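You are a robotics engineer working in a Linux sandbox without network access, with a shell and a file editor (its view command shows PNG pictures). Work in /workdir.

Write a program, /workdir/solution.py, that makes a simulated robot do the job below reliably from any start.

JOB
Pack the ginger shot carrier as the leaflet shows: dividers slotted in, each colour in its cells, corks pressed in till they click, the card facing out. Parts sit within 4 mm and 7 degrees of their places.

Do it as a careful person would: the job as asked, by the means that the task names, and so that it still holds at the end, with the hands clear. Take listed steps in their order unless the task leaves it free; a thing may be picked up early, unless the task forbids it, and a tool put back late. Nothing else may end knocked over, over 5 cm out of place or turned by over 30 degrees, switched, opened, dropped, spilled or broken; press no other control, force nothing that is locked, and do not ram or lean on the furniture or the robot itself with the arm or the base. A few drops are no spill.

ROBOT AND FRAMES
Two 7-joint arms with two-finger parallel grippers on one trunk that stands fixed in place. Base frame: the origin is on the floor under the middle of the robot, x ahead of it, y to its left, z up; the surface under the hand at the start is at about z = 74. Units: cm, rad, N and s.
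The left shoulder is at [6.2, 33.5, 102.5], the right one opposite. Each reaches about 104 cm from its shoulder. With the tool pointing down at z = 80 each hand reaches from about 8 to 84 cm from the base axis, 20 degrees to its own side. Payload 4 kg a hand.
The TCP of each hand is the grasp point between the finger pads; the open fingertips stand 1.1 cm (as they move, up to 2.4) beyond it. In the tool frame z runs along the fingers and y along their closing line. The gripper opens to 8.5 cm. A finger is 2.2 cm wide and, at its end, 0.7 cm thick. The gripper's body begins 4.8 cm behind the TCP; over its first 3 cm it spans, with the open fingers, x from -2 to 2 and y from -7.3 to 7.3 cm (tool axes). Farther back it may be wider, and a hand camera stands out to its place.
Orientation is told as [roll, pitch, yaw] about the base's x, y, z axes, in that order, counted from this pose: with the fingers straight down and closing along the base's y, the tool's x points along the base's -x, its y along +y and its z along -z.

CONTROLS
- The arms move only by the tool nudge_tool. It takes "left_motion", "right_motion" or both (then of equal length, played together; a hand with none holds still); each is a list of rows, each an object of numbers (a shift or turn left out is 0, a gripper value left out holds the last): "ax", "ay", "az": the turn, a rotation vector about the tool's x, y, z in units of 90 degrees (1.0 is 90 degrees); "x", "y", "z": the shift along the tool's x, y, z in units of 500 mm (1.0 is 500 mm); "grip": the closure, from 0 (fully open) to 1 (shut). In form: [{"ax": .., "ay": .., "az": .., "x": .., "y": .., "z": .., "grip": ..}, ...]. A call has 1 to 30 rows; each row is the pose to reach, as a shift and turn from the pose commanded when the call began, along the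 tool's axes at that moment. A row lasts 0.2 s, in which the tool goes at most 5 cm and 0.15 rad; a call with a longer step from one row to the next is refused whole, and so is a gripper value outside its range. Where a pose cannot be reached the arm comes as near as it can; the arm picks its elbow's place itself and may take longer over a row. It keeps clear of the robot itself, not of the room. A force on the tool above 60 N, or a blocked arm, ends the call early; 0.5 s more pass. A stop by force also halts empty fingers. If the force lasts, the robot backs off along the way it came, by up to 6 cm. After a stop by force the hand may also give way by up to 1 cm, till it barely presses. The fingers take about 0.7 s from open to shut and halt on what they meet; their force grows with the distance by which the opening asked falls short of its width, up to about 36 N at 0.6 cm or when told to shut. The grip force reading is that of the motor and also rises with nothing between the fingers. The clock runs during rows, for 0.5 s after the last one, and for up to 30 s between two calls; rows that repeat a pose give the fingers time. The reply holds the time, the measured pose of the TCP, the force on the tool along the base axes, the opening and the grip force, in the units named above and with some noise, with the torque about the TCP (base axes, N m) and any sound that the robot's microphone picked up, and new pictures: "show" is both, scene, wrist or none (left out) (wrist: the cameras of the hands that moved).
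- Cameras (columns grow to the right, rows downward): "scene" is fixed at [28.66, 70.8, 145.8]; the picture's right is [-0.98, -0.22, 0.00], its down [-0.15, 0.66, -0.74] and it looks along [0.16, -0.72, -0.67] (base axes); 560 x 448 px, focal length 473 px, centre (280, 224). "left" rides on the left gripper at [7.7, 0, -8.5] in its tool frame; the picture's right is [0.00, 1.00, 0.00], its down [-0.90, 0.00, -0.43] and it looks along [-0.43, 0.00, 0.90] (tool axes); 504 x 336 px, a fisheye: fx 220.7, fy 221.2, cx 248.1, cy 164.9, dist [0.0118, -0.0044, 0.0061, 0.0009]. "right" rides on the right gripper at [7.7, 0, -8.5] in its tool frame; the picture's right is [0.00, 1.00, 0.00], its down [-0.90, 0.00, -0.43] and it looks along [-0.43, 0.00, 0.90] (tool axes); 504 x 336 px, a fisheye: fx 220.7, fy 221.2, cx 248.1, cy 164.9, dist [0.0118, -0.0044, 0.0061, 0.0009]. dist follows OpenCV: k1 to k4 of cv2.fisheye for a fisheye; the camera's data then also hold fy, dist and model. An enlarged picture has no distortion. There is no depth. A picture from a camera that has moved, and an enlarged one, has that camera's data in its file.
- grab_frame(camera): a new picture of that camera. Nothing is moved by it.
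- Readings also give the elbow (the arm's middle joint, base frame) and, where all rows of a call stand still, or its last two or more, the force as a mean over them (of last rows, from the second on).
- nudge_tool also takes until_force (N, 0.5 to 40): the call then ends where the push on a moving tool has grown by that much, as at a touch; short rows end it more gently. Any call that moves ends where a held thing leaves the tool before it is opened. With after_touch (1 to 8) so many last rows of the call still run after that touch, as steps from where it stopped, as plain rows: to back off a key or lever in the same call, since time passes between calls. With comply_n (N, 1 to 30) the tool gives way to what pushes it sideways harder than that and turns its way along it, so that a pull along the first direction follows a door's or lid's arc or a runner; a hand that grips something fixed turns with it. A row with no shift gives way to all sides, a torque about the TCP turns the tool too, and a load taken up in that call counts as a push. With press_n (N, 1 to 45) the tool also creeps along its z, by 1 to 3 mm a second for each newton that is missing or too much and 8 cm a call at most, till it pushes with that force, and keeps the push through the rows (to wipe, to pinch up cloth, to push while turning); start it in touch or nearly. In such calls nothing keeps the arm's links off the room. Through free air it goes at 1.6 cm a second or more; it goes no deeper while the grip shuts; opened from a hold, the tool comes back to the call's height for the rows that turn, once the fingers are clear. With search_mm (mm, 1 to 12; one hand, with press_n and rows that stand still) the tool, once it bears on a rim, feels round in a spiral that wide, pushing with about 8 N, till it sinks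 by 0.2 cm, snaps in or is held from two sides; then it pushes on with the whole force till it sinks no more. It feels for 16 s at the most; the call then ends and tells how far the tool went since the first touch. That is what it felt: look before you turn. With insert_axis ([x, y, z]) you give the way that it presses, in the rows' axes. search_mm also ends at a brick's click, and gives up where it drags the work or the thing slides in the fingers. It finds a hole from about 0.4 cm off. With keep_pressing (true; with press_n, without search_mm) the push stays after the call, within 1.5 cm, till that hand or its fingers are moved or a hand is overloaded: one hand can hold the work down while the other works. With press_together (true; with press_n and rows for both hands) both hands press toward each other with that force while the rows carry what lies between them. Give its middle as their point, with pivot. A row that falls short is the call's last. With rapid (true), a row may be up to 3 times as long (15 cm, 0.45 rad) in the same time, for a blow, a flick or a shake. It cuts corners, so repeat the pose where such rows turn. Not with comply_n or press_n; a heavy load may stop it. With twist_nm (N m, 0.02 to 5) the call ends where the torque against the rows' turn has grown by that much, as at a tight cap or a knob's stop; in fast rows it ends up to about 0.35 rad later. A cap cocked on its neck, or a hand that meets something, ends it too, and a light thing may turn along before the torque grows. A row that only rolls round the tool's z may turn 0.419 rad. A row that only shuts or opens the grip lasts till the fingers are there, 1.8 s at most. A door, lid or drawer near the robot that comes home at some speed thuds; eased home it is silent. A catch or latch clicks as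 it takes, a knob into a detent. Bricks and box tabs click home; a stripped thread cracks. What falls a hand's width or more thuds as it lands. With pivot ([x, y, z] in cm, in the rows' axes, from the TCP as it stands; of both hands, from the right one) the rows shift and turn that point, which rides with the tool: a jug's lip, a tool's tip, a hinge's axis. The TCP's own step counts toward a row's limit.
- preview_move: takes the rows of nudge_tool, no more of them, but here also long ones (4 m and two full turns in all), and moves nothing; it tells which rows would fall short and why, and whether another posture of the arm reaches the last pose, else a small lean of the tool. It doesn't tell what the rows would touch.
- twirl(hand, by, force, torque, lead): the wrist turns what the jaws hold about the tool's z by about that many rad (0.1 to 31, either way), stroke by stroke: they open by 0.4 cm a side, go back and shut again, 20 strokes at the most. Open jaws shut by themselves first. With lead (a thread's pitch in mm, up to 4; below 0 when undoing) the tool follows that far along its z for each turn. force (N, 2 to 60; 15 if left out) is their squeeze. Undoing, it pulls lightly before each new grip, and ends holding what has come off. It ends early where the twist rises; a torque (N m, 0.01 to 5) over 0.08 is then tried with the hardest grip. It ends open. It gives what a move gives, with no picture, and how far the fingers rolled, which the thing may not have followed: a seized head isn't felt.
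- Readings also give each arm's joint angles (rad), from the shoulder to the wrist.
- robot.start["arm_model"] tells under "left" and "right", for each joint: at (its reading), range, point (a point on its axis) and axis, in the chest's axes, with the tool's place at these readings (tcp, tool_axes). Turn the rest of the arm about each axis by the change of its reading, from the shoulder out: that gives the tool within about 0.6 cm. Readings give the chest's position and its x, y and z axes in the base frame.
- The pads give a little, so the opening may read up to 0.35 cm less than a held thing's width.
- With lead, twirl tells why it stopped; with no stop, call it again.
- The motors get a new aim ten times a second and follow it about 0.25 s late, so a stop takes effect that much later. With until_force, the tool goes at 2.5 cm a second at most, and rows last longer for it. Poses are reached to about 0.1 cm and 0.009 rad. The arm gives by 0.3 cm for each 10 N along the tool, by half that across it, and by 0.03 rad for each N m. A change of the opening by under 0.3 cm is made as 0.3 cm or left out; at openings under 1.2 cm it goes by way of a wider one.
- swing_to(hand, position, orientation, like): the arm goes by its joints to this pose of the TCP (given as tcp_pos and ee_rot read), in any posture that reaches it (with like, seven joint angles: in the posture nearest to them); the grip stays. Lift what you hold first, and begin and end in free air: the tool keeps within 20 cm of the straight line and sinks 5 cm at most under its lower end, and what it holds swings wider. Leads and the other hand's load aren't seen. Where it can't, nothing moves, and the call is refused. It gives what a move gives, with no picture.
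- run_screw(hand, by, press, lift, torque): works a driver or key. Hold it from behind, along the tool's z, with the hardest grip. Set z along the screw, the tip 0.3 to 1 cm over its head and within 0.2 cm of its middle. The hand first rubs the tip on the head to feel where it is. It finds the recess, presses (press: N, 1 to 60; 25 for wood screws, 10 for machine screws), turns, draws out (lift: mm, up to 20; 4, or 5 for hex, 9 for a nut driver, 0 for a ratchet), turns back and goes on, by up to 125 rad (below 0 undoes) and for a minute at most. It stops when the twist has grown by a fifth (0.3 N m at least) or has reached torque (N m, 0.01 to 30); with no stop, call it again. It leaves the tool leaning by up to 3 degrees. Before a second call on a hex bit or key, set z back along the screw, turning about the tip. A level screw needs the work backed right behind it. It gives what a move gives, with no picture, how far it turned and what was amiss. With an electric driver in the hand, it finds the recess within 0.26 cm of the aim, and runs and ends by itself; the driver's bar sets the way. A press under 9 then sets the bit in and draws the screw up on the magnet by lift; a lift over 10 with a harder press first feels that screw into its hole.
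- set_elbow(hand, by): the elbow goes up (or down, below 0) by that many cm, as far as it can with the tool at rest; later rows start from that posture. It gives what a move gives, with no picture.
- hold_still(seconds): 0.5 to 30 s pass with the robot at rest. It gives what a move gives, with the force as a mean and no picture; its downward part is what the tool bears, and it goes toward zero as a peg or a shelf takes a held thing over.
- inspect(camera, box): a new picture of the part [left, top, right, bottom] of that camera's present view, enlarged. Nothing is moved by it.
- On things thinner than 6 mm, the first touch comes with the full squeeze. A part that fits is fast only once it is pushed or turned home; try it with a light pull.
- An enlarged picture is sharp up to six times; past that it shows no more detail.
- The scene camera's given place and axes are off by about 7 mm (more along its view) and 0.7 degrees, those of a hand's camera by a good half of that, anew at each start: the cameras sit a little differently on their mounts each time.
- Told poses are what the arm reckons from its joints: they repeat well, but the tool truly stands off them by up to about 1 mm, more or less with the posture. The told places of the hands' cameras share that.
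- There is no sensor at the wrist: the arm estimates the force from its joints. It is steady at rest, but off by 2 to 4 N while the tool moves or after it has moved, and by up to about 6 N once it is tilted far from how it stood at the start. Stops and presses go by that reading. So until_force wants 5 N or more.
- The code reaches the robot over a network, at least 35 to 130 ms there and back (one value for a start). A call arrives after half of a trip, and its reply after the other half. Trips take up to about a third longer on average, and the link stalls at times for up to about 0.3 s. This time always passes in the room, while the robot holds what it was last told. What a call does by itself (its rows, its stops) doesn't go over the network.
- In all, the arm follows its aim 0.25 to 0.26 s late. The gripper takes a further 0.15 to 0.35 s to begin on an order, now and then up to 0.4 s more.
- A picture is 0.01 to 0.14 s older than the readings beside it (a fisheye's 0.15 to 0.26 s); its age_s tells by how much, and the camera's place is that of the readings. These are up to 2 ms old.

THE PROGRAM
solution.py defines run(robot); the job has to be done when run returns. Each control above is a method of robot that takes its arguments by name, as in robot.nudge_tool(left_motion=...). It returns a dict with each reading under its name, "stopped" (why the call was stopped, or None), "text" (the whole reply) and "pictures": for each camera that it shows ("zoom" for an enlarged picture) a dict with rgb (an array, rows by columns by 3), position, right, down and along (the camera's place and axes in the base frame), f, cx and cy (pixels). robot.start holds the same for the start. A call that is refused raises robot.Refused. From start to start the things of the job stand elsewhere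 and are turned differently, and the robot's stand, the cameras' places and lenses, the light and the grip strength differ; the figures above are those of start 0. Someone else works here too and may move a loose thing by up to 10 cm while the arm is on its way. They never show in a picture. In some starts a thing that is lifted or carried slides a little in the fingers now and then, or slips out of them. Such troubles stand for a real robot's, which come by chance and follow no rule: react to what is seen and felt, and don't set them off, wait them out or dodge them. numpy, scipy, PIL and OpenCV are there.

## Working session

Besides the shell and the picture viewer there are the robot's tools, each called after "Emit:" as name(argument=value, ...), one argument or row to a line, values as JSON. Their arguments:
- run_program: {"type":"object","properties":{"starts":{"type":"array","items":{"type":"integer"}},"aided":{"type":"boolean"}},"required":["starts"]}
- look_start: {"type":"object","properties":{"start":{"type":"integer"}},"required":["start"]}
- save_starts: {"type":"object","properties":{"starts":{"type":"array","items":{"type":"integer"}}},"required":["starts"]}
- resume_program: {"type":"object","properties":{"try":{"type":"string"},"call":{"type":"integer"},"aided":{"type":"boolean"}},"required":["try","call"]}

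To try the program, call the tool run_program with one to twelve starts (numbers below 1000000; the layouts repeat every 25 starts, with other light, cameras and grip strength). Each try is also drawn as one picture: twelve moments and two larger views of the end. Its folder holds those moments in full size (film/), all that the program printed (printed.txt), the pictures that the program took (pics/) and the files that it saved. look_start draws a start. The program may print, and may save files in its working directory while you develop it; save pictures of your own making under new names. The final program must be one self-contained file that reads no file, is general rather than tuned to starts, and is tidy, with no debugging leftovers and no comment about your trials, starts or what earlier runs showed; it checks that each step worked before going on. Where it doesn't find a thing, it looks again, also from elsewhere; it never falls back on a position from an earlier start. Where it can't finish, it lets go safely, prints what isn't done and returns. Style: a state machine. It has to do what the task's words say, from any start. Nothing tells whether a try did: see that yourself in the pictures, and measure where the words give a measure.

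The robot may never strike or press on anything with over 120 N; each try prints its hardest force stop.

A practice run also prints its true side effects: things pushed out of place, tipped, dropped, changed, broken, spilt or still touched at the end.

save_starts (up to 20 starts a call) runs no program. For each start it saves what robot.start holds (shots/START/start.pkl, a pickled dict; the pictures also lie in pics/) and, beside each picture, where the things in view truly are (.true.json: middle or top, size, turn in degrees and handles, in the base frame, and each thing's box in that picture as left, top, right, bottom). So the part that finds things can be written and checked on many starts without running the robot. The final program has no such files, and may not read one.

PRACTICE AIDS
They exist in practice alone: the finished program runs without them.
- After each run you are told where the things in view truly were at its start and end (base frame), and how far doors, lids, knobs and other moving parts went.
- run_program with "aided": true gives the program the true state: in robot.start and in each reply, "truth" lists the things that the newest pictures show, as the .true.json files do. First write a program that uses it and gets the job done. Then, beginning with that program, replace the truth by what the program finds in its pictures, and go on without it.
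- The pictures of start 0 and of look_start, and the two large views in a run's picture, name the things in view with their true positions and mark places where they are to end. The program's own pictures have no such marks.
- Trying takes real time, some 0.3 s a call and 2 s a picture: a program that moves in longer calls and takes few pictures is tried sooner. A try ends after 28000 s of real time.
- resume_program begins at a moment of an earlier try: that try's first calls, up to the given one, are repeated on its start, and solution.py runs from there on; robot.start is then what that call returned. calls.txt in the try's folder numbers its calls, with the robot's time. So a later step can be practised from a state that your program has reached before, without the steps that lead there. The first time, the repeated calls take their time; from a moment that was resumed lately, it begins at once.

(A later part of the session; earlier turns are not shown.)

View /workdir/view/a.png

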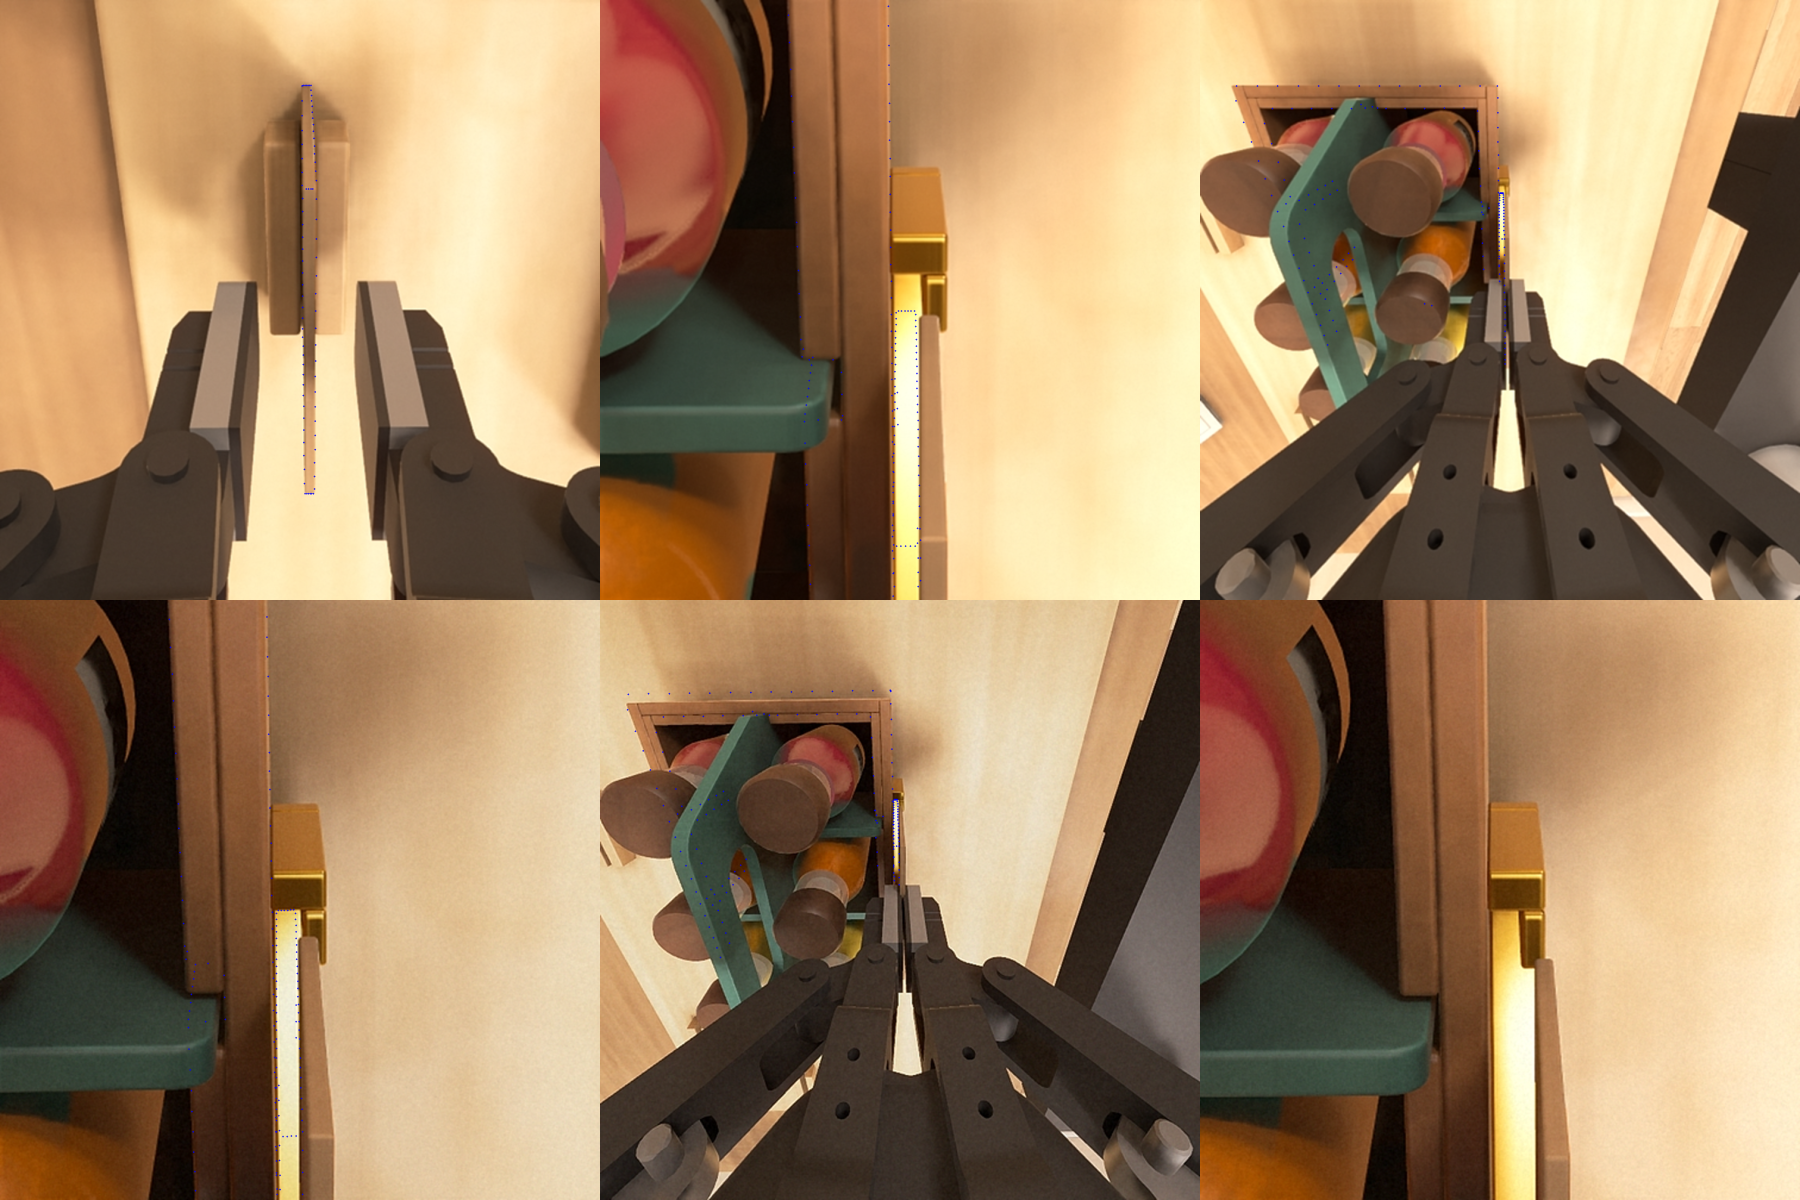

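```bash
cd /workdir/dev; wc -l src/*.py *.py *.sh; cat src/a_geometry.py src/b_shapes.py
```

```text
   142 src/a_geometry.py
   141 src/b_shapes.py
   185 src/c_arm.py
   215 src/d_vision.py
   179 src/e_scene.py
   268 src/f_plan.py
   438 src/g_job.py
    59 base0.py
    40 collect.py
    43 crate0.py
    43 crate1.py
    62 data.py
     6 ed.py
    43 fit0.py
    16 geo.py
    39 meas.py
    21 meas2.py
    11 meas3.py
    11 mm.py
    58 mock.py
    17 mont.py
     7 ov.py
    34 rec.py
    18 rect.py
    14 t1.py
    12 t2.py
    16 t3.py
    27 t4.py
    16 t5.py
    16 tab.py
    57 trace.py
     2 L.sh
     3 build.sh
  2259 total
"""Pack the ginger shot carrier: dividers, bottles, corks, card, in the leaflet's order.

The file has five layers: geometry, the parts' shapes, the arms, vision, planning.
The state machine `Packer` at the end drives them. Lengths are in cm, angles in rad.
"""
import enum
import itertools
from dataclasses import dataclass, field, replace

import cv2
import numpy as np
from scipy import ndimage
from scipy.spatial.transform import Rotation

# ---------------------------------------------------------------------------- geometry

X, Y, Z = np.eye(3)
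FINGERS_DOWN = np.diag([-1.0, 1.0, -1.0])


def unit(vectors):
    return vectors / (np.linalg.norm(vectors, axis=-1, keepdims=True) + 1e-12)


def wrap(angle):
    return (angle + np.pi) % (2 * np.pi) - np.pi


def turn(rotation_vector):
    return cv2.Rodrigues(np.asarray(rotation_vector, float))[0]


def turn_vector(matrix):
    return Rotation.from_matrix(matrix).as_rotvec()


class Frame:
    """A rigid placement: called on points in its own axes, it gives them in the outer ones."""

    def __init__(self, p=(0, 0, 0), R=np.eye(3)):
        self.p, self.R = np.array(p, float), R

    def __call__(self, points):
        return np.asarray(points, float) @ self.R.T + self.p

    def __matmul__(self, other):
        return Frame(self(other.p), self.R @ other.R)

    def inverse(self):
        return Frame(-self.p @ self.R, self.R.T)

    def shifted(self, shift):
        return Frame(self.p + shift, self.R)

    @property
    def yaw(self):
        return np.arctan2(-self.R[0, 1], self.R[1, 1])

    @property
    def tilt(self):
        return np.arccos(np.clip(self.R[2, 2], -1, 1))


def placed(p, yaw=0.0, tilt=0.0):
    """The frame at p whose z leans by `tilt` toward the direction `yaw`."""
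    return Frame(p, turn(yaw * Z) @ turn(tilt * Y))


def tool_frame(pose):
    """The frame of a hand's pose [x, y, z, roll, pitch, yaw]."""
    return Frame(pose[:3], turn(pose[5] * Z) @ turn(pose[4] * Y) @ turn(pose[3] * X) @ FINGERS_DOWN)


def tool_pose(frame, near_yaw=0.0):
    """The pose of a hand's frame, with the yaw wound to lie nearest to `near_yaw`."""
    roll, pitch, yaw = Rotation.from_matrix(frame.R @ FINGERS_DOWN).as_euler("xyz")
    return np.r_[frame.p, roll, pitch, near_yaw + wrap(yaw - near_yaw)]


def moved(pose, shift):
    return pose + np.r_[shift, 0, 0, 0]


def steps(start, goal, stride=4.8, swing=0.14):
    """Evenly spaced poses from start (left out) to goal."""
    change = goal - start
    count = max(np.linalg.norm(change[:3]) / stride, np.linalg.norm(change[3:]) / swing, 1)
    return np.linspace(start, goal, int(np.ceil(count)) + 1)[1:]


@dataclass
class Solid:
    """A box, or a cylinder about its z, with the given half sizes."""
    frame: Frame
    half: np.ndarray
    round: bool = False

    def within(self, outer):
        return Solid(outer @ self.frame, self.half, self.round)

    @property
    def corners(self):
        return self.frame(np.array(list(itertools.product((-1, 1), repeat=3))) * self.half)

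    def distance(self, points):
        local = np.abs((points - self.frame.p) @ self.frame.R)
        if self.round:
            excess = np.c_[np.hypot(local[:, 0], local[:, 1]), local[:, 2]] - self.half[1:]
        else:
            excess = local - self.half
        return np.linalg.norm(np.maximum(excess, 0), axis=1) + np.minimum(excess.max(1), 0)

    def hides(self, points, eye, skin=0.03):
        """Which of the points lie behind this solid, seen from the eye."""
        start = (points - self.frame.p) @ self.frame.R
        ray = (eye - points) @ self.frame.R + 1e-9
        half = self.half - skin
        low, high = (-half - start) / ray, (half - start) / ray
        enter, leave = np.minimum(low, high).max(1), np.maximum(low, high).min(1)
        if self.round:
            square = (ray[:, :2] ** 2).sum(1)
            middle = -(ray[:, :2] * start[:, :2]).sum(1) / square
            spare = middle ** 2 - ((start[:, :2] ** 2).sum(1) - half[0] ** 2) / square
            reach = np.sqrt(np.maximum(spare, 0))
            enter, leave = np.maximum(enter, middle - reach), np.minimum(leave, middle + reach)
        return (enter < leave) & (leave > 0) & (enter < 1)


def box(xs, ys, zs):
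    spans = np.array([xs, ys, zs], float)
    return Solid(Frame(spans.mean(1)), np.abs(spans[:, 1] - spans[:, 0]) / 2)


def cylinder(radius, low, high):
    return Solid(Frame((0, 0, (low + high) / 2)), np.array([radius, radius, (high - low) / 2]), True)


def rod(start, end, radius):
    along = unit(end - start)
    frame = placed((start + end) / 2, np.arctan2(along[1], along[0]), np.arccos(along[2]))
    return Solid(frame, np.array([radius, radius, np.linalg.norm(end - start) / 2 + radius]), True)


# ---------------------------------------------------------------------------- shapes
# Every shape has its origin in the middle of its foot, with z up. A plate's length runs
# along its y. The crate's axes are those of the whole kit: its card holder faces -x.

SIGNS = (-1, 1)
CRATE_X, CRATE_Y, CRATE_TOP, CRATE_FLOOR = 5.75, 8.3, 5.6, 0.6
INNER_X, INNER_Y, SLOT_DEPTH, SLOT_HALF = 4.85, 7.4, 0.4, 0.33
CELL, SHORT_HEIGHT = 5.1, 6.2
HOLDER_X, HOLDER_LEDGE, HOLDER_TOP = -5.95, 2.0, 4.67
BOARD = box((-19, 19), (-41, 41), (-1, 0))
TABLE = box((-22, 48), (-60, 60), (-6, -1))
RACK = box((12.7, 16.3), (-39.7, -10.8), (0, 1.6))
STANDS = [box((x - 0.9, x + 0.9), (y - half, y + half), (0, 1.3))
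          for x, y, half in ((5, 19, 3.05), (5, 33, 3.05), (14, 26, 5.1), (14.5, 0, 2.5))]
BOTTLE_HEIGHT, BOTTLE_RADIUS, NECK_RADIUS = 9.2, 1.9, 1.25
PLUG_LENGTH, PLUG_RADIUS, CORK_HEIGHT, CAP_RADIUS = 1.2, 0.8, 2.6, 1.4


@dataclass(eq=False)
class Shape:
    name: str
    solids: list                                  # what it fills
    hulls: list                                   # point sets whose outlines show; the first is tinted
    edges: list = field(default_factory=list)     # lines that show where they aren't hidden
    tint: tuple = (0, 0, 0)                       # weights of log R, G, B that set it off from wood
    vivid: float = 0.45                           # how far its outline is told by that tint alone


def rings(*profile, count=40):
    angles = np.linspace(0, 2 * np.pi, count, endpoint=False)
    return np.array([(r * np.cos(a), r * np.sin(a), z) for r, z in profile for a in angles])


def loop(points):
    return list(zip(points, np.roll(points, -1, axis=0)))


def plate_shape(name, thickness, side, tint, inner=()):
    """A plate whose outline is `side`, (y, z) from foot to top, and its mirror image."""
    outline = list(side) + [(-y, z) for y, z in reversed(side)]
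    faces = [np.array([(s * thickness / 2, y, z) for y, z in outline]) for s in SIGNS]
    edges = loop(faces[0]) + loop(faces[1]) + list(zip(*faces))
    edges += [np.array([(s * thickness / 2, *a), (s * thickness / 2, *b)]) for a, b in inner for s in SIGNS]
    solids = []
    for low, high in zip(side, side[1:]):
        tiers = np.linspace(low, high, 2 + int(abs(high[0] - low[0])))
        for (y0, z0), (y1, z1) in zip(tiers, tiers[1:]):
            solids.append(box((-thickness / 2, thickness / 2), (-min(y0, y1), min(y0, y1)), (z0, z1)))
    return Shape(name, solids, [np.vstack(faces)], edges, tint, 0.9)


def crate_shape():
    def corners(x, y, z):
        return np.array([(x, y, z), (-x, y, z), (-x, -y, z), (x, -y, z)])

    top, back_x, back_y = CRATE_TOP, INNER_X + SLOT_DEPTH, INNER_Y + SLOT_DEPTH
    rim, foot = corners(CRATE_X, CRATE_Y, top), corners(CRATE_X, CRATE_Y, 0)
    edges = loop(rim)
    solids = [box((-CRATE_X, CRATE_X), (-CRATE_Y, CRATE_Y), (0, CRATE_FLOOR))]
    cuts_y = [-INNER_Y] + [s * CELL / 2 + t * SLOT_HALF for s in SIGNS for t in SIGNS] + [INNER_Y]
    cuts_x = [-INNER_X, -SLOT_HALF, SLOT_HALF, INNER_X]
    for s in SIGNS:
        solids += [box((s * back_x, s * CRATE_X), (-CRATE_Y, CRATE_Y), (0, top)),
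                   box((-CRATE_X, CRATE_X), (s * back_y, s * CRATE_Y), (0, top))]
        for a, b in zip(cuts_y[::2], cuts_y[1::2]):
            solids.append(box((s * INNER_X, s * CRATE_X), (a, b), (0, top)))
            edges.append(((s * INNER_X, a, top), (s * INNER_X, b, top)))
        for a, b in zip(cuts_x[::2], cuts_x[1::2]):
            solids.append(box((a, b), (s * INNER_Y, s * CRATE_Y), (0, top)))
            edges.append(((a, s * INNER_Y, top), (b, s * INNER_Y, top)))
        edges += [((s * back_x, a, top), (s * back_x, b, top)) for a, b in zip(cuts_y[1::2], cuts_y[2::2])]
        edges.append(((-SLOT_HALF, s * back_y, top), (SLOT_HALF, s * back_y, top)))
        for y in cuts_y[1:-1]:
            edges += [((s * INNER_X, y, top), end) for end in ((s * INNER_X, y, 1), (s * back_x, y, top))]
        for x in cuts_x[1:-1]:
            edges += [((x, s * INNER_Y, top), end) for end in ((x, s * INNER_Y, 1), (x, s * back_y, top))]
    return Shape("crate", solids, [np.vstack([rim, foot])], edges)


def bottle_shape(name, tint):
    solids = [cylinder(BOTTLE_RADIUS, 0, 5.9), cylinder(1.6, 5.9, 6.9), cylinder(NECK_RADIUS, 6.9, BOTTLE_HEIGHT)]
    hulls = [rings((1.7, 0), (1.85, 0.3), (1.85, 5.8), (1.2, 7.5)),
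             rings((NECK_RADIUS, 7.7), (NECK_RADIUS, BOTTLE_HEIGHT))]
    return Shape(name, solids, hulls, loop(rings((0.96, BOTTLE_HEIGHT), count=24)), tint)


GREEN = (-1, 0.8, 0.2)
CRATE = crate_shape()
SHORT = plate_shape("short divider", 0.5, [(5.1, 0), (5.175, 0.1), (5.175, 6.03), (5.0, SHORT_HEIGHT)], GREEN,
                    [((s * 0.34, 3.1), (s * 0.34, 5.7)) for s in SIGNS])
HANDLE = plate_shape("handle divider", 0.5, [(7.65, 0), (7.725, 0.1), (7.725, 6.6), (5.1, 12.05), (4.45, 12.45)],
                     GREEN, [((-2.6, z), (2.6, z)) for z in (9.2, 11.0)])
CARD = plate_shape("card", 0.2, [(3.3, 0), (3.3, 5.2)], (0, 0, 0), [((-3.3, 4.2), (3.3, 4.2))])
GINGER = bottle_shape("ginger bottle", (-0.5, 1.5, -1))
TURMERIC = bottle_shape("turmeric bottle", (0.3, 0.7, -1))
BEETROOT = bottle_shape("beetroot bottle", (0.7, -1.7, 0.7))
CORK = Shape("cork", [cylinder(CAP_RADIUS, PLUG_LENGTH, CORK_HEIGHT - 0.1), cylinder(PLUG_RADIUS, 0, PLUG_LENGTH)],
             [rings((CAP_RADIUS, PLUG_LENGTH), (CAP_RADIUS, 2.43), (1.23, CORK_HEIGHT)),
              rings((0.68, 0), (PLUG_RADIUS, 0.2), (PLUG_RADIUS, PLUG_LENGTH))],
             loop(rings((1.23, CORK_HEIGHT), count=24)), (-0.5, -0.7, 0.4))
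LEAFLET_LEAN = np.array([np.sin(0.52), 0, np.cos(0.52)])
LEAFLET_CORNERS = np.array([s * 21 * Y + k * 29.7 * LEAFLET_LEAN for s in SIGNS for k in (0, 1)])
LEAFLET = Shape("leaflet", [Solid(placed(14.85 * LEAFLET_LEAN + 0.2 * X, tilt=0.52), np.array([0.3, 21, 14.85])),
                            box((3, 19), (-21, 21), (0, 5)), box((8, 19), (-21, 21), (0, 14))],
                [LEAFLET_CORNERS], tint=(-0.5, 0, 1))
FITTINGS = Shape("stands", STANDS, [stand.corners for stand in STANDS])
BOTTLES = (GINGER, TURMERIC, BEETROOT)
PLATES = (SHORT, HANDLE, CARD)


@dataclass(eq=False)
class Part:
    shape: Shape
    frame: Frame
    match: float = 0.0       # the share of its lines that the pictures bore out
    evidence: float = 0.0    # how many of their points were borne out, less a toll for each
    studied: bool = True     # False while it is only a guess from afar

    @property
    def solids(self):
        return [solid.within(self.frame) for solid in self.shape.solids]

    @property
    def middle(self):
        return self.frame(self.shape.hulls[0].mean(0))

    @property
    def lowest(self):
        return self.frame(np.vstack(self.shape.hulls))[:, 2].min()

    @property
    def radius(self):
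        points = np.vstack(self.shape.hulls)
        return np.linalg.norm(points - self.shape.hulls[0].mean(0), axis=1).max()


def fingertip(opening):
    """How far the fingertips stand beyond the grasp point."""
    return np.sqrt(5.75 ** 2 - (opening / 2 - 0.55) ** 2) - 3.3
```

```bash
cd /workdir/dev; cat src/c_arm.py src/d_vision.py
```

```text
# ---------------------------------------------------------------------------- arms

WIDEST = 8.5
PARK_POSE = np.array([40.0, 47.0, 108.0, 0.0, 0.0, np.pi / 2])   # of the left hand
PARK_POSTURE = [-0.35, 0.2, 0.0, 1.5, 0.0, 1.45, 1.9]
MIRROR = np.array([1, -1, 1, -1, 1, -1])


class Chain:
    """An arm's joints, to foresee where its links go and whether it reaches."""

    def __init__(self, model, chest):
        self.zero = np.array(model["at"])
        self.limits = np.array(model["range"])
        self.axes = np.array(model["axis"]) @ chest.R.T
        self.points = chest(model["point"])
        self.tool = chest @ Frame(model["tcp"], np.array(model["tool_axes"]).T)
        self.skew = np.array([np.cross(np.eye(3), axis) for axis in unit(self.axes)])
        self.skew_squared = self.skew @ self.skew

    def forward(self, joints):
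        """The tool's frame, and each joint's axis and a point on it."""
        change = (joints - self.zero)[:, None, None]
        turns = np.eye(3) + np.sin(change) * self.skew + (1 - np.cos(change)) * self.skew_squared
        axes, points = np.empty((7, 3)), np.empty((7, 3))
        R, p = np.eye(3), np.zeros(3)
        for i in range(7):
            axes[i], points[i] = R @ self.axes[i], R @ self.points[i] + p
            R = R @ turns[i]
            p = points[i] - R @ self.points[i]
        return Frame(R @ self.tool.p + p, R @ self.tool.R), axes, points

    def track(self, joints, goal, margin=0.06):
        """The joints after the least change that brings the tool to a nearby frame, or None."""
        for _ in range(6):
            tool, axes, points = self.forward(joints)
            error = np.r_[(goal.p - tool.p) / 100, np.cross(tool.R.T, goal.R.T).sum(0) / 2]
            if np.abs(error).max() < 2e-3:
                inside = (joints > self.limits[:, 0] + margin) & (joints < self.limits[:, 1] - margin)
                return joints if inside.all() and joints[3] > 0.45 else None
            jacobian = np.r_[np.cross(axes, tool.p - points).T / 100, axes.T]
            joints = joints + jacobian.T @ np.linalg.solve(jacobian @ jacobian.T + 1e-5 * np.eye(6), error)
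        return None


class Arm:
    """One arm with its gripper and camera. Its poses are in the base frame, less `offset`."""

    def __init__(self, robot, side, readings):
        self.robot, self.side, self.readings = robot, side, readings
        chest = Frame(readings["chest position"], np.array(readings["chest axes"]).T)
        self.chain = Chain(readings["arm_model"][side], chest)
        self.mirror = np.ones(6) if side == "left" else MIRROR
        self.offset = np.zeros(3)          # how far this arm's readings stand off the other's
        self.mount_error = Frame()         # the camera's true place, in its told axes
        self.aim = self.measured()         # the pose last commanded
        picture = readings["pictures"][side]
        self.lens = picture["f"], np.array([picture["cx"], picture["cy"]])
        self.picture_size = np.array(picture["rgb"].shape[1::-1])
        self.mount = tool_frame(self.aim).inverse() @ camera_frame(picture)

    def read(self, name):
        return np.array(self.readings[f"{self.side}_{name}"], float)

    def measured(self, near_yaw=0.0):
        pose = np.r_[self.read("tcp_pos") - self.offset, self.read("ee_rot")]
        pose[5] = near_yaw + wrap(pose[5] - near_yaw)
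        return pose

    @property
    def pose(self):
        return self.measured(self.aim[5])

    @property
    def frame(self):
        return tool_frame(self.pose)

    @property
    def joints(self):
        return self.read("joint angles")

    @property
    def opening(self):
        return float(self.read("opening"))

    def call(self, control, **arguments):
        reply = getattr(self.robot, control)(**arguments)
        self.readings.update(reply)
        return reply

    def rows(self, poses, opening=None):
        """Poses as rows: shifts and turns from the aim, along the tool's axes."""
        back = tool_frame(self.aim).inverse()
        rows = []
        for pose in poses:
            step = back @ tool_frame(pose)
            values = np.r_[step.p / 50, turn_vector(step.R) / (np.pi / 2)]
            rows.append(dict(zip(("x", "y", "z", "ax", "ay", "az"), values.tolist())))
            if opening is not None:
                rows[-1]["grip"] = float(np.clip(1 - opening / WIDEST, 0, 1))
        return {f"{self.side}_motion": rows}

    def move(self, *goals, stride=4.8, opening=None, settle=False, **guards):
        """Go through the goals in straight lines. Gives why the move ended early, or None."""
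        poses, start = [], self.aim
        for goal in goals:
            poses += [start] * bool(poses) + list(steps(start, goal, stride))
            start = goal
        poses += [start] * 2 * settle
        while poses:
            count = sum(1 for _ in itertools.takewhile(
                lambda pose: np.linalg.norm(pose[3:] - self.aim[3:]) < 3.0, poses[:30]))
            batch, poses = poses[:count], poses[count:]
            reply = self.call("nudge_tool", **self.rows(batch, opening), **guards)
            self.aim = self.measured((self.aim[5] + batch[-1][5]) / 2)
            if reply["stopped"] or "out of reach" in reply["text"]:
                return reply["stopped"] or "out of reach"
            # In free air the arm stands within half a motor step of its aim.
            slack = np.inf if guards else np.repeat([0.06, 0.005], 3)
            self.aim = np.clip(batch[-1], self.aim - slack, self.aim + slack)
        return None

    def home_in(self, goal, point, tolerance):
        """Bring a point that rides on the tool to where the goal puts it, finer than a motor step.

        The motors stop within half a step of their aim, each time a little differently. So an
        axis that is off backs away and comes again, while the others are left as they stand.
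        """
        wanted = tool_frame(goal)(point)
        stop = self.move(goal, settle=True)
        for _ in range(10):
            error = np.r_[wanted - self.frame(point), 0, 0, goal[5] - self.pose[5]]
            off = np.abs(error) > (tolerance, tolerance, 0.15, 1, 1, tolerance / 9)
            if stop or not off.any():
                break
            pose = self.pose + error * off
            stop = self.move(pose + off * np.repeat([0.2, 0.02], 3), pose, settle=True)
        return stop

    def grip(self, opening):
        """Drive the fingers to an opening and wait till they are there."""
        return self.call("nudge_tool", **self.rows([self.aim], opening))

    def press(self, force, **options):
        """Push along the fingers for a while."""
        reply = self.call("nudge_tool", **self.rows([self.aim] * 8), press_n=force, **options)
        self.aim = self.pose
        return reply

    def wait(self, seconds):
        return self.call("hold_still", seconds=seconds)

    def reset_posture(self):
        """Swing to the parking pose with the elbow up and the wrist unwound."""
        pose = PARK_POSE * self.mirror
        try:
            self.call("swing_to", hand=self.side, position=pose[:3].tolist(),
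                      orientation=pose[3:].tolist(), like=PARK_POSTURE)
        except self.robot.Refused:
            return False
        self.aim = self.measured(pose[5])
        return True

    def sight_pose(self, target, distance, yaw, pitch=0.0, roll=0.0):
        """The pose from which the camera sees the target just ahead of the fingertips."""
        pose = np.array([0, 0, 0, roll, pitch, yaw])
        eye = np.asarray(target) - distance * tool_frame(pose).R @ unit(np.array([-0.22, 0, 1]))
        return moved(pose, eye - tool_frame(pose)(self.mount.p))

    def look(self, target, radius):
        """An enlarged picture of the ball of that radius round the target."""
        local = (self.frame @ self.mount @ self.mount_error).inverse()(target)
        focal, centre = self.lens
        middle = centre + focal * np.arccos(unit(local)[2]) * unit(local[:2])
        half = np.clip(focal * np.arctan(radius / np.linalg.norm(local)), 42, self.picture_size[1] / 2)
        middle = np.clip(middle, half, self.picture_size - half)
        corners = np.r_[middle - half, middle + half].round().astype(int).tolist()
        reply = self.robot.inspect(camera=self.side, box=corners)
        return View(reply["pictures"]["zoom"], self)


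def camera_frame(picture):
    return Frame(picture["position"], np.array([picture["right"], picture["down"], picture["along"]]).T)


# ---------------------------------------------------------------------------- vision

class View:
    """An enlarged picture from a hand's camera. It follows later changes of the calibration."""

    def __init__(self, picture, arm):
        self.arm = arm
        self.told = camera_frame(picture)
        self.focal, self.centre = picture["f"], np.array([picture["cx"], picture["cy"]]) - 0.5
        self.size = np.array(picture["rgb"].shape[1::-1])
        self.log_rgb = np.log(picture["rgb"].astype(np.float32) + 12)
        self.blurred = {}
        tip, half = fingertip(arm.opening), arm.opening / 2
        self.fingers = [box((-6, 2.2), (-7.5, 7.5), (-9, -4.6))]
        for s in SIGNS:
            self.fingers += [box((-1.25, 1.25), (s * (half - 0.08), s * (half + 1.6)), (tip - 3.9, tip + 0.15)),
                             box((-2.1, 2.1), (s * (half + 0.1), s * (half + 4.5)), (-5, tip - 3.2))]

    @property
    def eye(self):
        return self.told.shifted(-self.arm.offset) @ self.arm.mount_error

    @property
    def tool(self):
        return self.told.shifted(-self.arm.offset) @ self.arm.mount.inverse()

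    def project(self, points):
        local = self.eye.inverse()(points)
        return self.centre + self.focal * local[..., :2] / np.maximum(local[..., 2:], 0.1)

    def scale(self, point):
        """Pixels to the cm at a point."""
        return self.focal / max(self.eye.inverse()(point)[2], 0.1)

    def shows(self, points, solids=(), border=3):
        """Which points lie in the picture, and behind neither the fingers nor the solids."""
        pixels, eye, tool = self.project(points), self.eye.p, self.tool
        seen = ((pixels > border) & (pixels < self.size - border)).all(-1)
        for solid in [finger.within(tool) for finger in self.fingers] + list(solids):
            seen[seen] = ~solid.hides(points[seen], eye)
        return seen

    def tint_image(self, tint, known, blur):
        """How much of a tint each pixel has; NaN on the fingers and the known parts."""
        image = cv2.GaussianBlur(self.log_rgb @ unit(np.float32(tint)), (0, 0), min(blur, 10))
        hulls = [self.tool(finger.corners) for finger in self.fingers[1:]]
        for points in hulls + [part.frame(hull) for part in known for hull in part.shape.hulls]:
            if self.eye.inverse()(points)[:, 2].min() > 0.5:
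                cv2.fillConvexPoly(image, cv2.convexHull(self.project(points).astype(np.int32)), np.nan)
        return image

    def sample(self, pixels, blur=1.0):
        """Log R, G, B at an array of pixels (rows, columns, 2), after a blur of about that width."""
        level = max(0, round(np.log2(blur / 0.8)))
        if level not in self.blurred:
            self.blurred[level] = cv2.GaussianBlur(self.log_rgb, (0, 0), 0.8 * 2 ** level)
        return cv2.remap(self.blurred[level], pixels.astype(np.float32), None, cv2.INTER_LINEAR,
                         borderMode=cv2.BORDER_REPLICATE)


def along_lines(starts, ends, spacing):
    """Points spread along lines, and the lines' directions there. The spacing may differ by axis."""
    counts = np.linalg.norm((ends - starts) / spacing, axis=1)
    reached = np.r_[0, np.cumsum(counts)]
    at = np.arange(0.5, reached[-1])
    line = np.searchsorted(reached, at) - 1
    return starts[line] + (ends - starts)[line] * ((at - reached[line]) / counts[line])[:, None], unit(ends - starts)[line]


def outline(part, view, blockers):
    """A part's visible lines as points, pixels, normals and whether its tint lies inside them."""
    shape, spacing = part.shape, np.full(3, min(part.radius / 12, 16 / view.scale(part.middle)))
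    if shape in PLATES:
        spacing[0] = shape.hulls[0].max(0)[0] / 3
    rims = [hull[cv2.convexHull(view.project(part.frame(hull)).astype(np.float32), returnPoints=False)[:, 0]]
            for hull in shape.hulls]
    lines = [along_lines(rim, np.roll(rim, -1, axis=0), spacing) for rim in rims]
    if len(shape.edges):
        points, directions = along_lines(*np.swapaxes(shape.edges, 0, 1), spacing)
        corners = view.project(part.frame(rims[0]))
        sides = unit(np.roll(corners, -1, axis=0) - corners)[:, ::-1] * (1, -1)
        apart = np.abs((view.project(part.frame(points)) @ sides.T - (corners * sides).sum(1)).max(1)) > 2
        lines.append((points[apart], directions[apart]))
    points, directions = map(np.vstack, zip(*lines))
    points, directions = part.frame(points), directions @ part.frame.R.T
    tinted = (np.arange(len(points)) < len(lines[0][0])) & any(shape.tint)
    seen = view.shows(points, blockers + ([] if shape in BOTTLES else part.solids))
    points, directions = points[seen], directions[seen]
    pixels = view.project(points)
    tangents = unit(view.project(points + 0.01 * directions) - pixels)
    return points, pixels, np.c_[tangents[:, 1], -tangents[:, 0]], tinted[seen]


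def find_edges(view, pixels, normals, tinted, shape, reach, blur):
    """Along each normal, how far off its edge lies (pixels) and how strong it is.

    The outline is first slid as a whole, by up to `reach`, onto the best fitting edges.
    Where a point has a tint, edges with that tint on their inner side count more.
    """
    step = blur * 0.75
    count = int(1.4 * reach / step) + 4
    offsets = step * np.arange(-count, count + 1)
    lines = pixels[:, None] + offsets[:, None] * normals[:, None]
    aside = 2 * blur * normals[:, None, ::-1] * (1, -1)
    profile = sum(view.sample(lines + k * aside, blur) for k in (-1, 0, 1)) / 3
    rise = profile[:, :-4] - profile[:, 4:]
    slope = np.linalg.norm(rise, axis=2)
    slope[tinted] = 1.8 * np.maximum((1 - shape.vivid) * slope + shape.vivid * rise @ unit(np.array(shape.tint)), 0)[tinted]
    offsets, rows = offsets[2:-2], np.arange(len(pixels))

    grid = np.linspace(-1, 1, 17)
    slides = reach * np.array([(a, b) for a in grid for b in grid if a * a + b * b <= 1])
    table = ndimage.maximum_filter1d(slope / (slope + 0.15), 1 + 2 * int(reach / 12 / step + 0.5), axis=1)
    columns = np.rint((normals @ slides.T - offsets[0]) / step).astype(int)
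    scores = table[rows[:, None], columns].mean(0) * (1 - 0.1 * (slides ** 2).sum(1) / reach ** 2)
    expected = normals @ slides[np.argmax(scores)]

    inner = slope[:, 1:-1]
    peaks = (inner >= slope[:, :-2]) & (inner > slope[:, 2:])
    nearness = np.exp(-((offsets[1:-1] - expected[:, None]) / max(reach / 2.5, 2 * blur)) ** 2)
    best = np.argmax(peaks * inner / (inner + 0.1) * nearness, axis=1) + 1
    before, peak, after = (slope[rows, best + k] for k in (-1, 0, 1))
    vertex = np.clip((after - before) / (2 * peak - before - after + 1e-9) / 2, -0.5, 0.5)
    return offsets[best] + step * vertex, peak * peaks[rows, best - 1]


def fit(part, views, spread, reach=0.5, others=(), axes=np.eye(3), calibrate=False, finest=0.1):
    """The part moved onto the edges that the views show, and how well it then matches.

    `spread` is how far its guess may be off: three shifts and three turns about its middle,
    along `axes`. The search for edges narrows from `reach` to `finest`. With `calibrate`
    the mounting of the views' camera is fitted too.
    """
    part = replace(part)
    stiffness = 1 / np.r_[spread, np.repeat([0.5, 0.01] if calibrate else [1e-6, 1e-6], 3)] ** 2
    blockers = [[solid for other in others if in_the_way(other, part, view) for solid in other.solids]
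                for view in views]
    total = np.zeros(12)
    for reach in [*np.geomspace(reach, finest, 2 + int(2 * np.log(reach / finest))), finest]:
        slopes, gaps, weights, widths = [np.zeros((0, 12))], [[]], [[]], [[]]
        for view, solids in zip(views, blockers):
            points, pixels, normals, tinted = outline(part, view, solids)
            if len(points) < 3:
                continue
            eye, scale = view.eye, view.scale(part.middle)
            width, blur = max(reach * scale, 2.5), max(0.8, scale / 50)
            gap, contrast = find_edges(view, pixels, normals, tinted, part.shape, width, blur)
            local = eye.inverse()(points)
            pull = np.c_[normals, -(normals * local[:, :2]).sum(1) / local[:, 2]] * view.focal / local[:, 2:]
            push = pull @ eye.R.T
            slopes.append(np.c_[push @ axes, np.cross(points - part.middle, push) @ axes,
                                -pull, -np.cross(local, pull)])
            gaps.append(gap)
            weights.append(contrast ** 2 / (contrast ** 2 + 0.06 ** 2))
            widths.append(np.full(len(gap), width / 4))
        slopes, gaps, weights, widths = map(np.concatenate, (slopes, gaps, weights, widths))
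        change = np.zeros(12)
        for softness in (4, 2, 1.5, 1.5):
            misses = (gaps - slopes @ change) / widths
            trust = weights / (1 + (misses / softness) ** 2) ** 2 / widths ** 2 / 4
            change = np.linalg.solve(slopes.T * trust @ slopes + np.diag(stiffness),
                                     slopes.T * trust @ gaps - stiffness * total)
        total += change
        middle, spin = part.middle, turn(axes @ change[3:6])
        part.frame = Frame(middle + axes @ change[:3] + spin @ (part.frame.p - middle), spin @ part.frame.R)
        borne_out = (weights / (1 + (misses / 1.5) ** 4)).sum()
        part.match, part.evidence = borne_out / (len(weights) + 5), borne_out - 0.35 * len(weights)
        if calibrate:
            arm = views[0].arm
            arm.mount_error = arm.mount_error @ Frame(change[6:9], turn(change[9:]))
    return part


def in_the_way(other, part, view):
    """Whether another part may hide some of this one in a view."""
    if other.shape is FITTINGS:
        return part.shape in PLATES
    ray, to_other = view.eye.p - part.middle, other.middle - part.middle
    nearest = ray * np.clip(to_other @ ray / (ray @ ray), 0, 1)
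    return np.linalg.norm(to_other - nearest) < other.radius + part.radius


def scan(views, spots, inner, outer, tint, known=(), blur=0.3):
    """For each spot and pair of offsets, how much more tint the views show at the inner one.

    Known parts and the fingers are left out. Gives the mean over the views and their number.
    """
    total, count = np.zeros((2, len(spots), len(outer)))
    for view in views:
        near = np.flatnonzero((np.abs(view.project(spots) / view.size - 0.5) < 0.55 + np.abs(outer).max() / 30).all(1))
        if not len(near):
            continue
        image = view.tint_image(tint, known, blur * view.scale(spots[near].mean(0)))
        for some in np.array_split(near, 1 + len(near) // 20000):
            inside, outside = (cv2.remap(image, view.project(spots[some, None] + offsets).astype(np.float32), None,
                                         cv2.INTER_NEAREST, borderValue=np.nan) for offsets in (inner, outer))
            contrast = np.clip(inside - outside, -0.3, 0.5)
            total[some] += np.nan_to_num(contrast)
            count[some] += np.isfinite(contrast)
    return total / (count + 0.5), count


def ground_grid(xs, ys, step):
    return np.array([(x, y, 0) for x in np.arange(*xs, step) for y in np.arange(*ys, step)])


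def peaks(spots, scores, least, apart):
    """The best spots, from the highest score down to `least`, at least `apart` from each other."""
    scores = scores.copy()
    while scores.max(initial=-np.inf) > least:
        best = np.argmax(scores)
        yield best
        scores[np.linalg.norm((spots - spots[best])[:, :2], axis=1) < apart] = -np.inf
```

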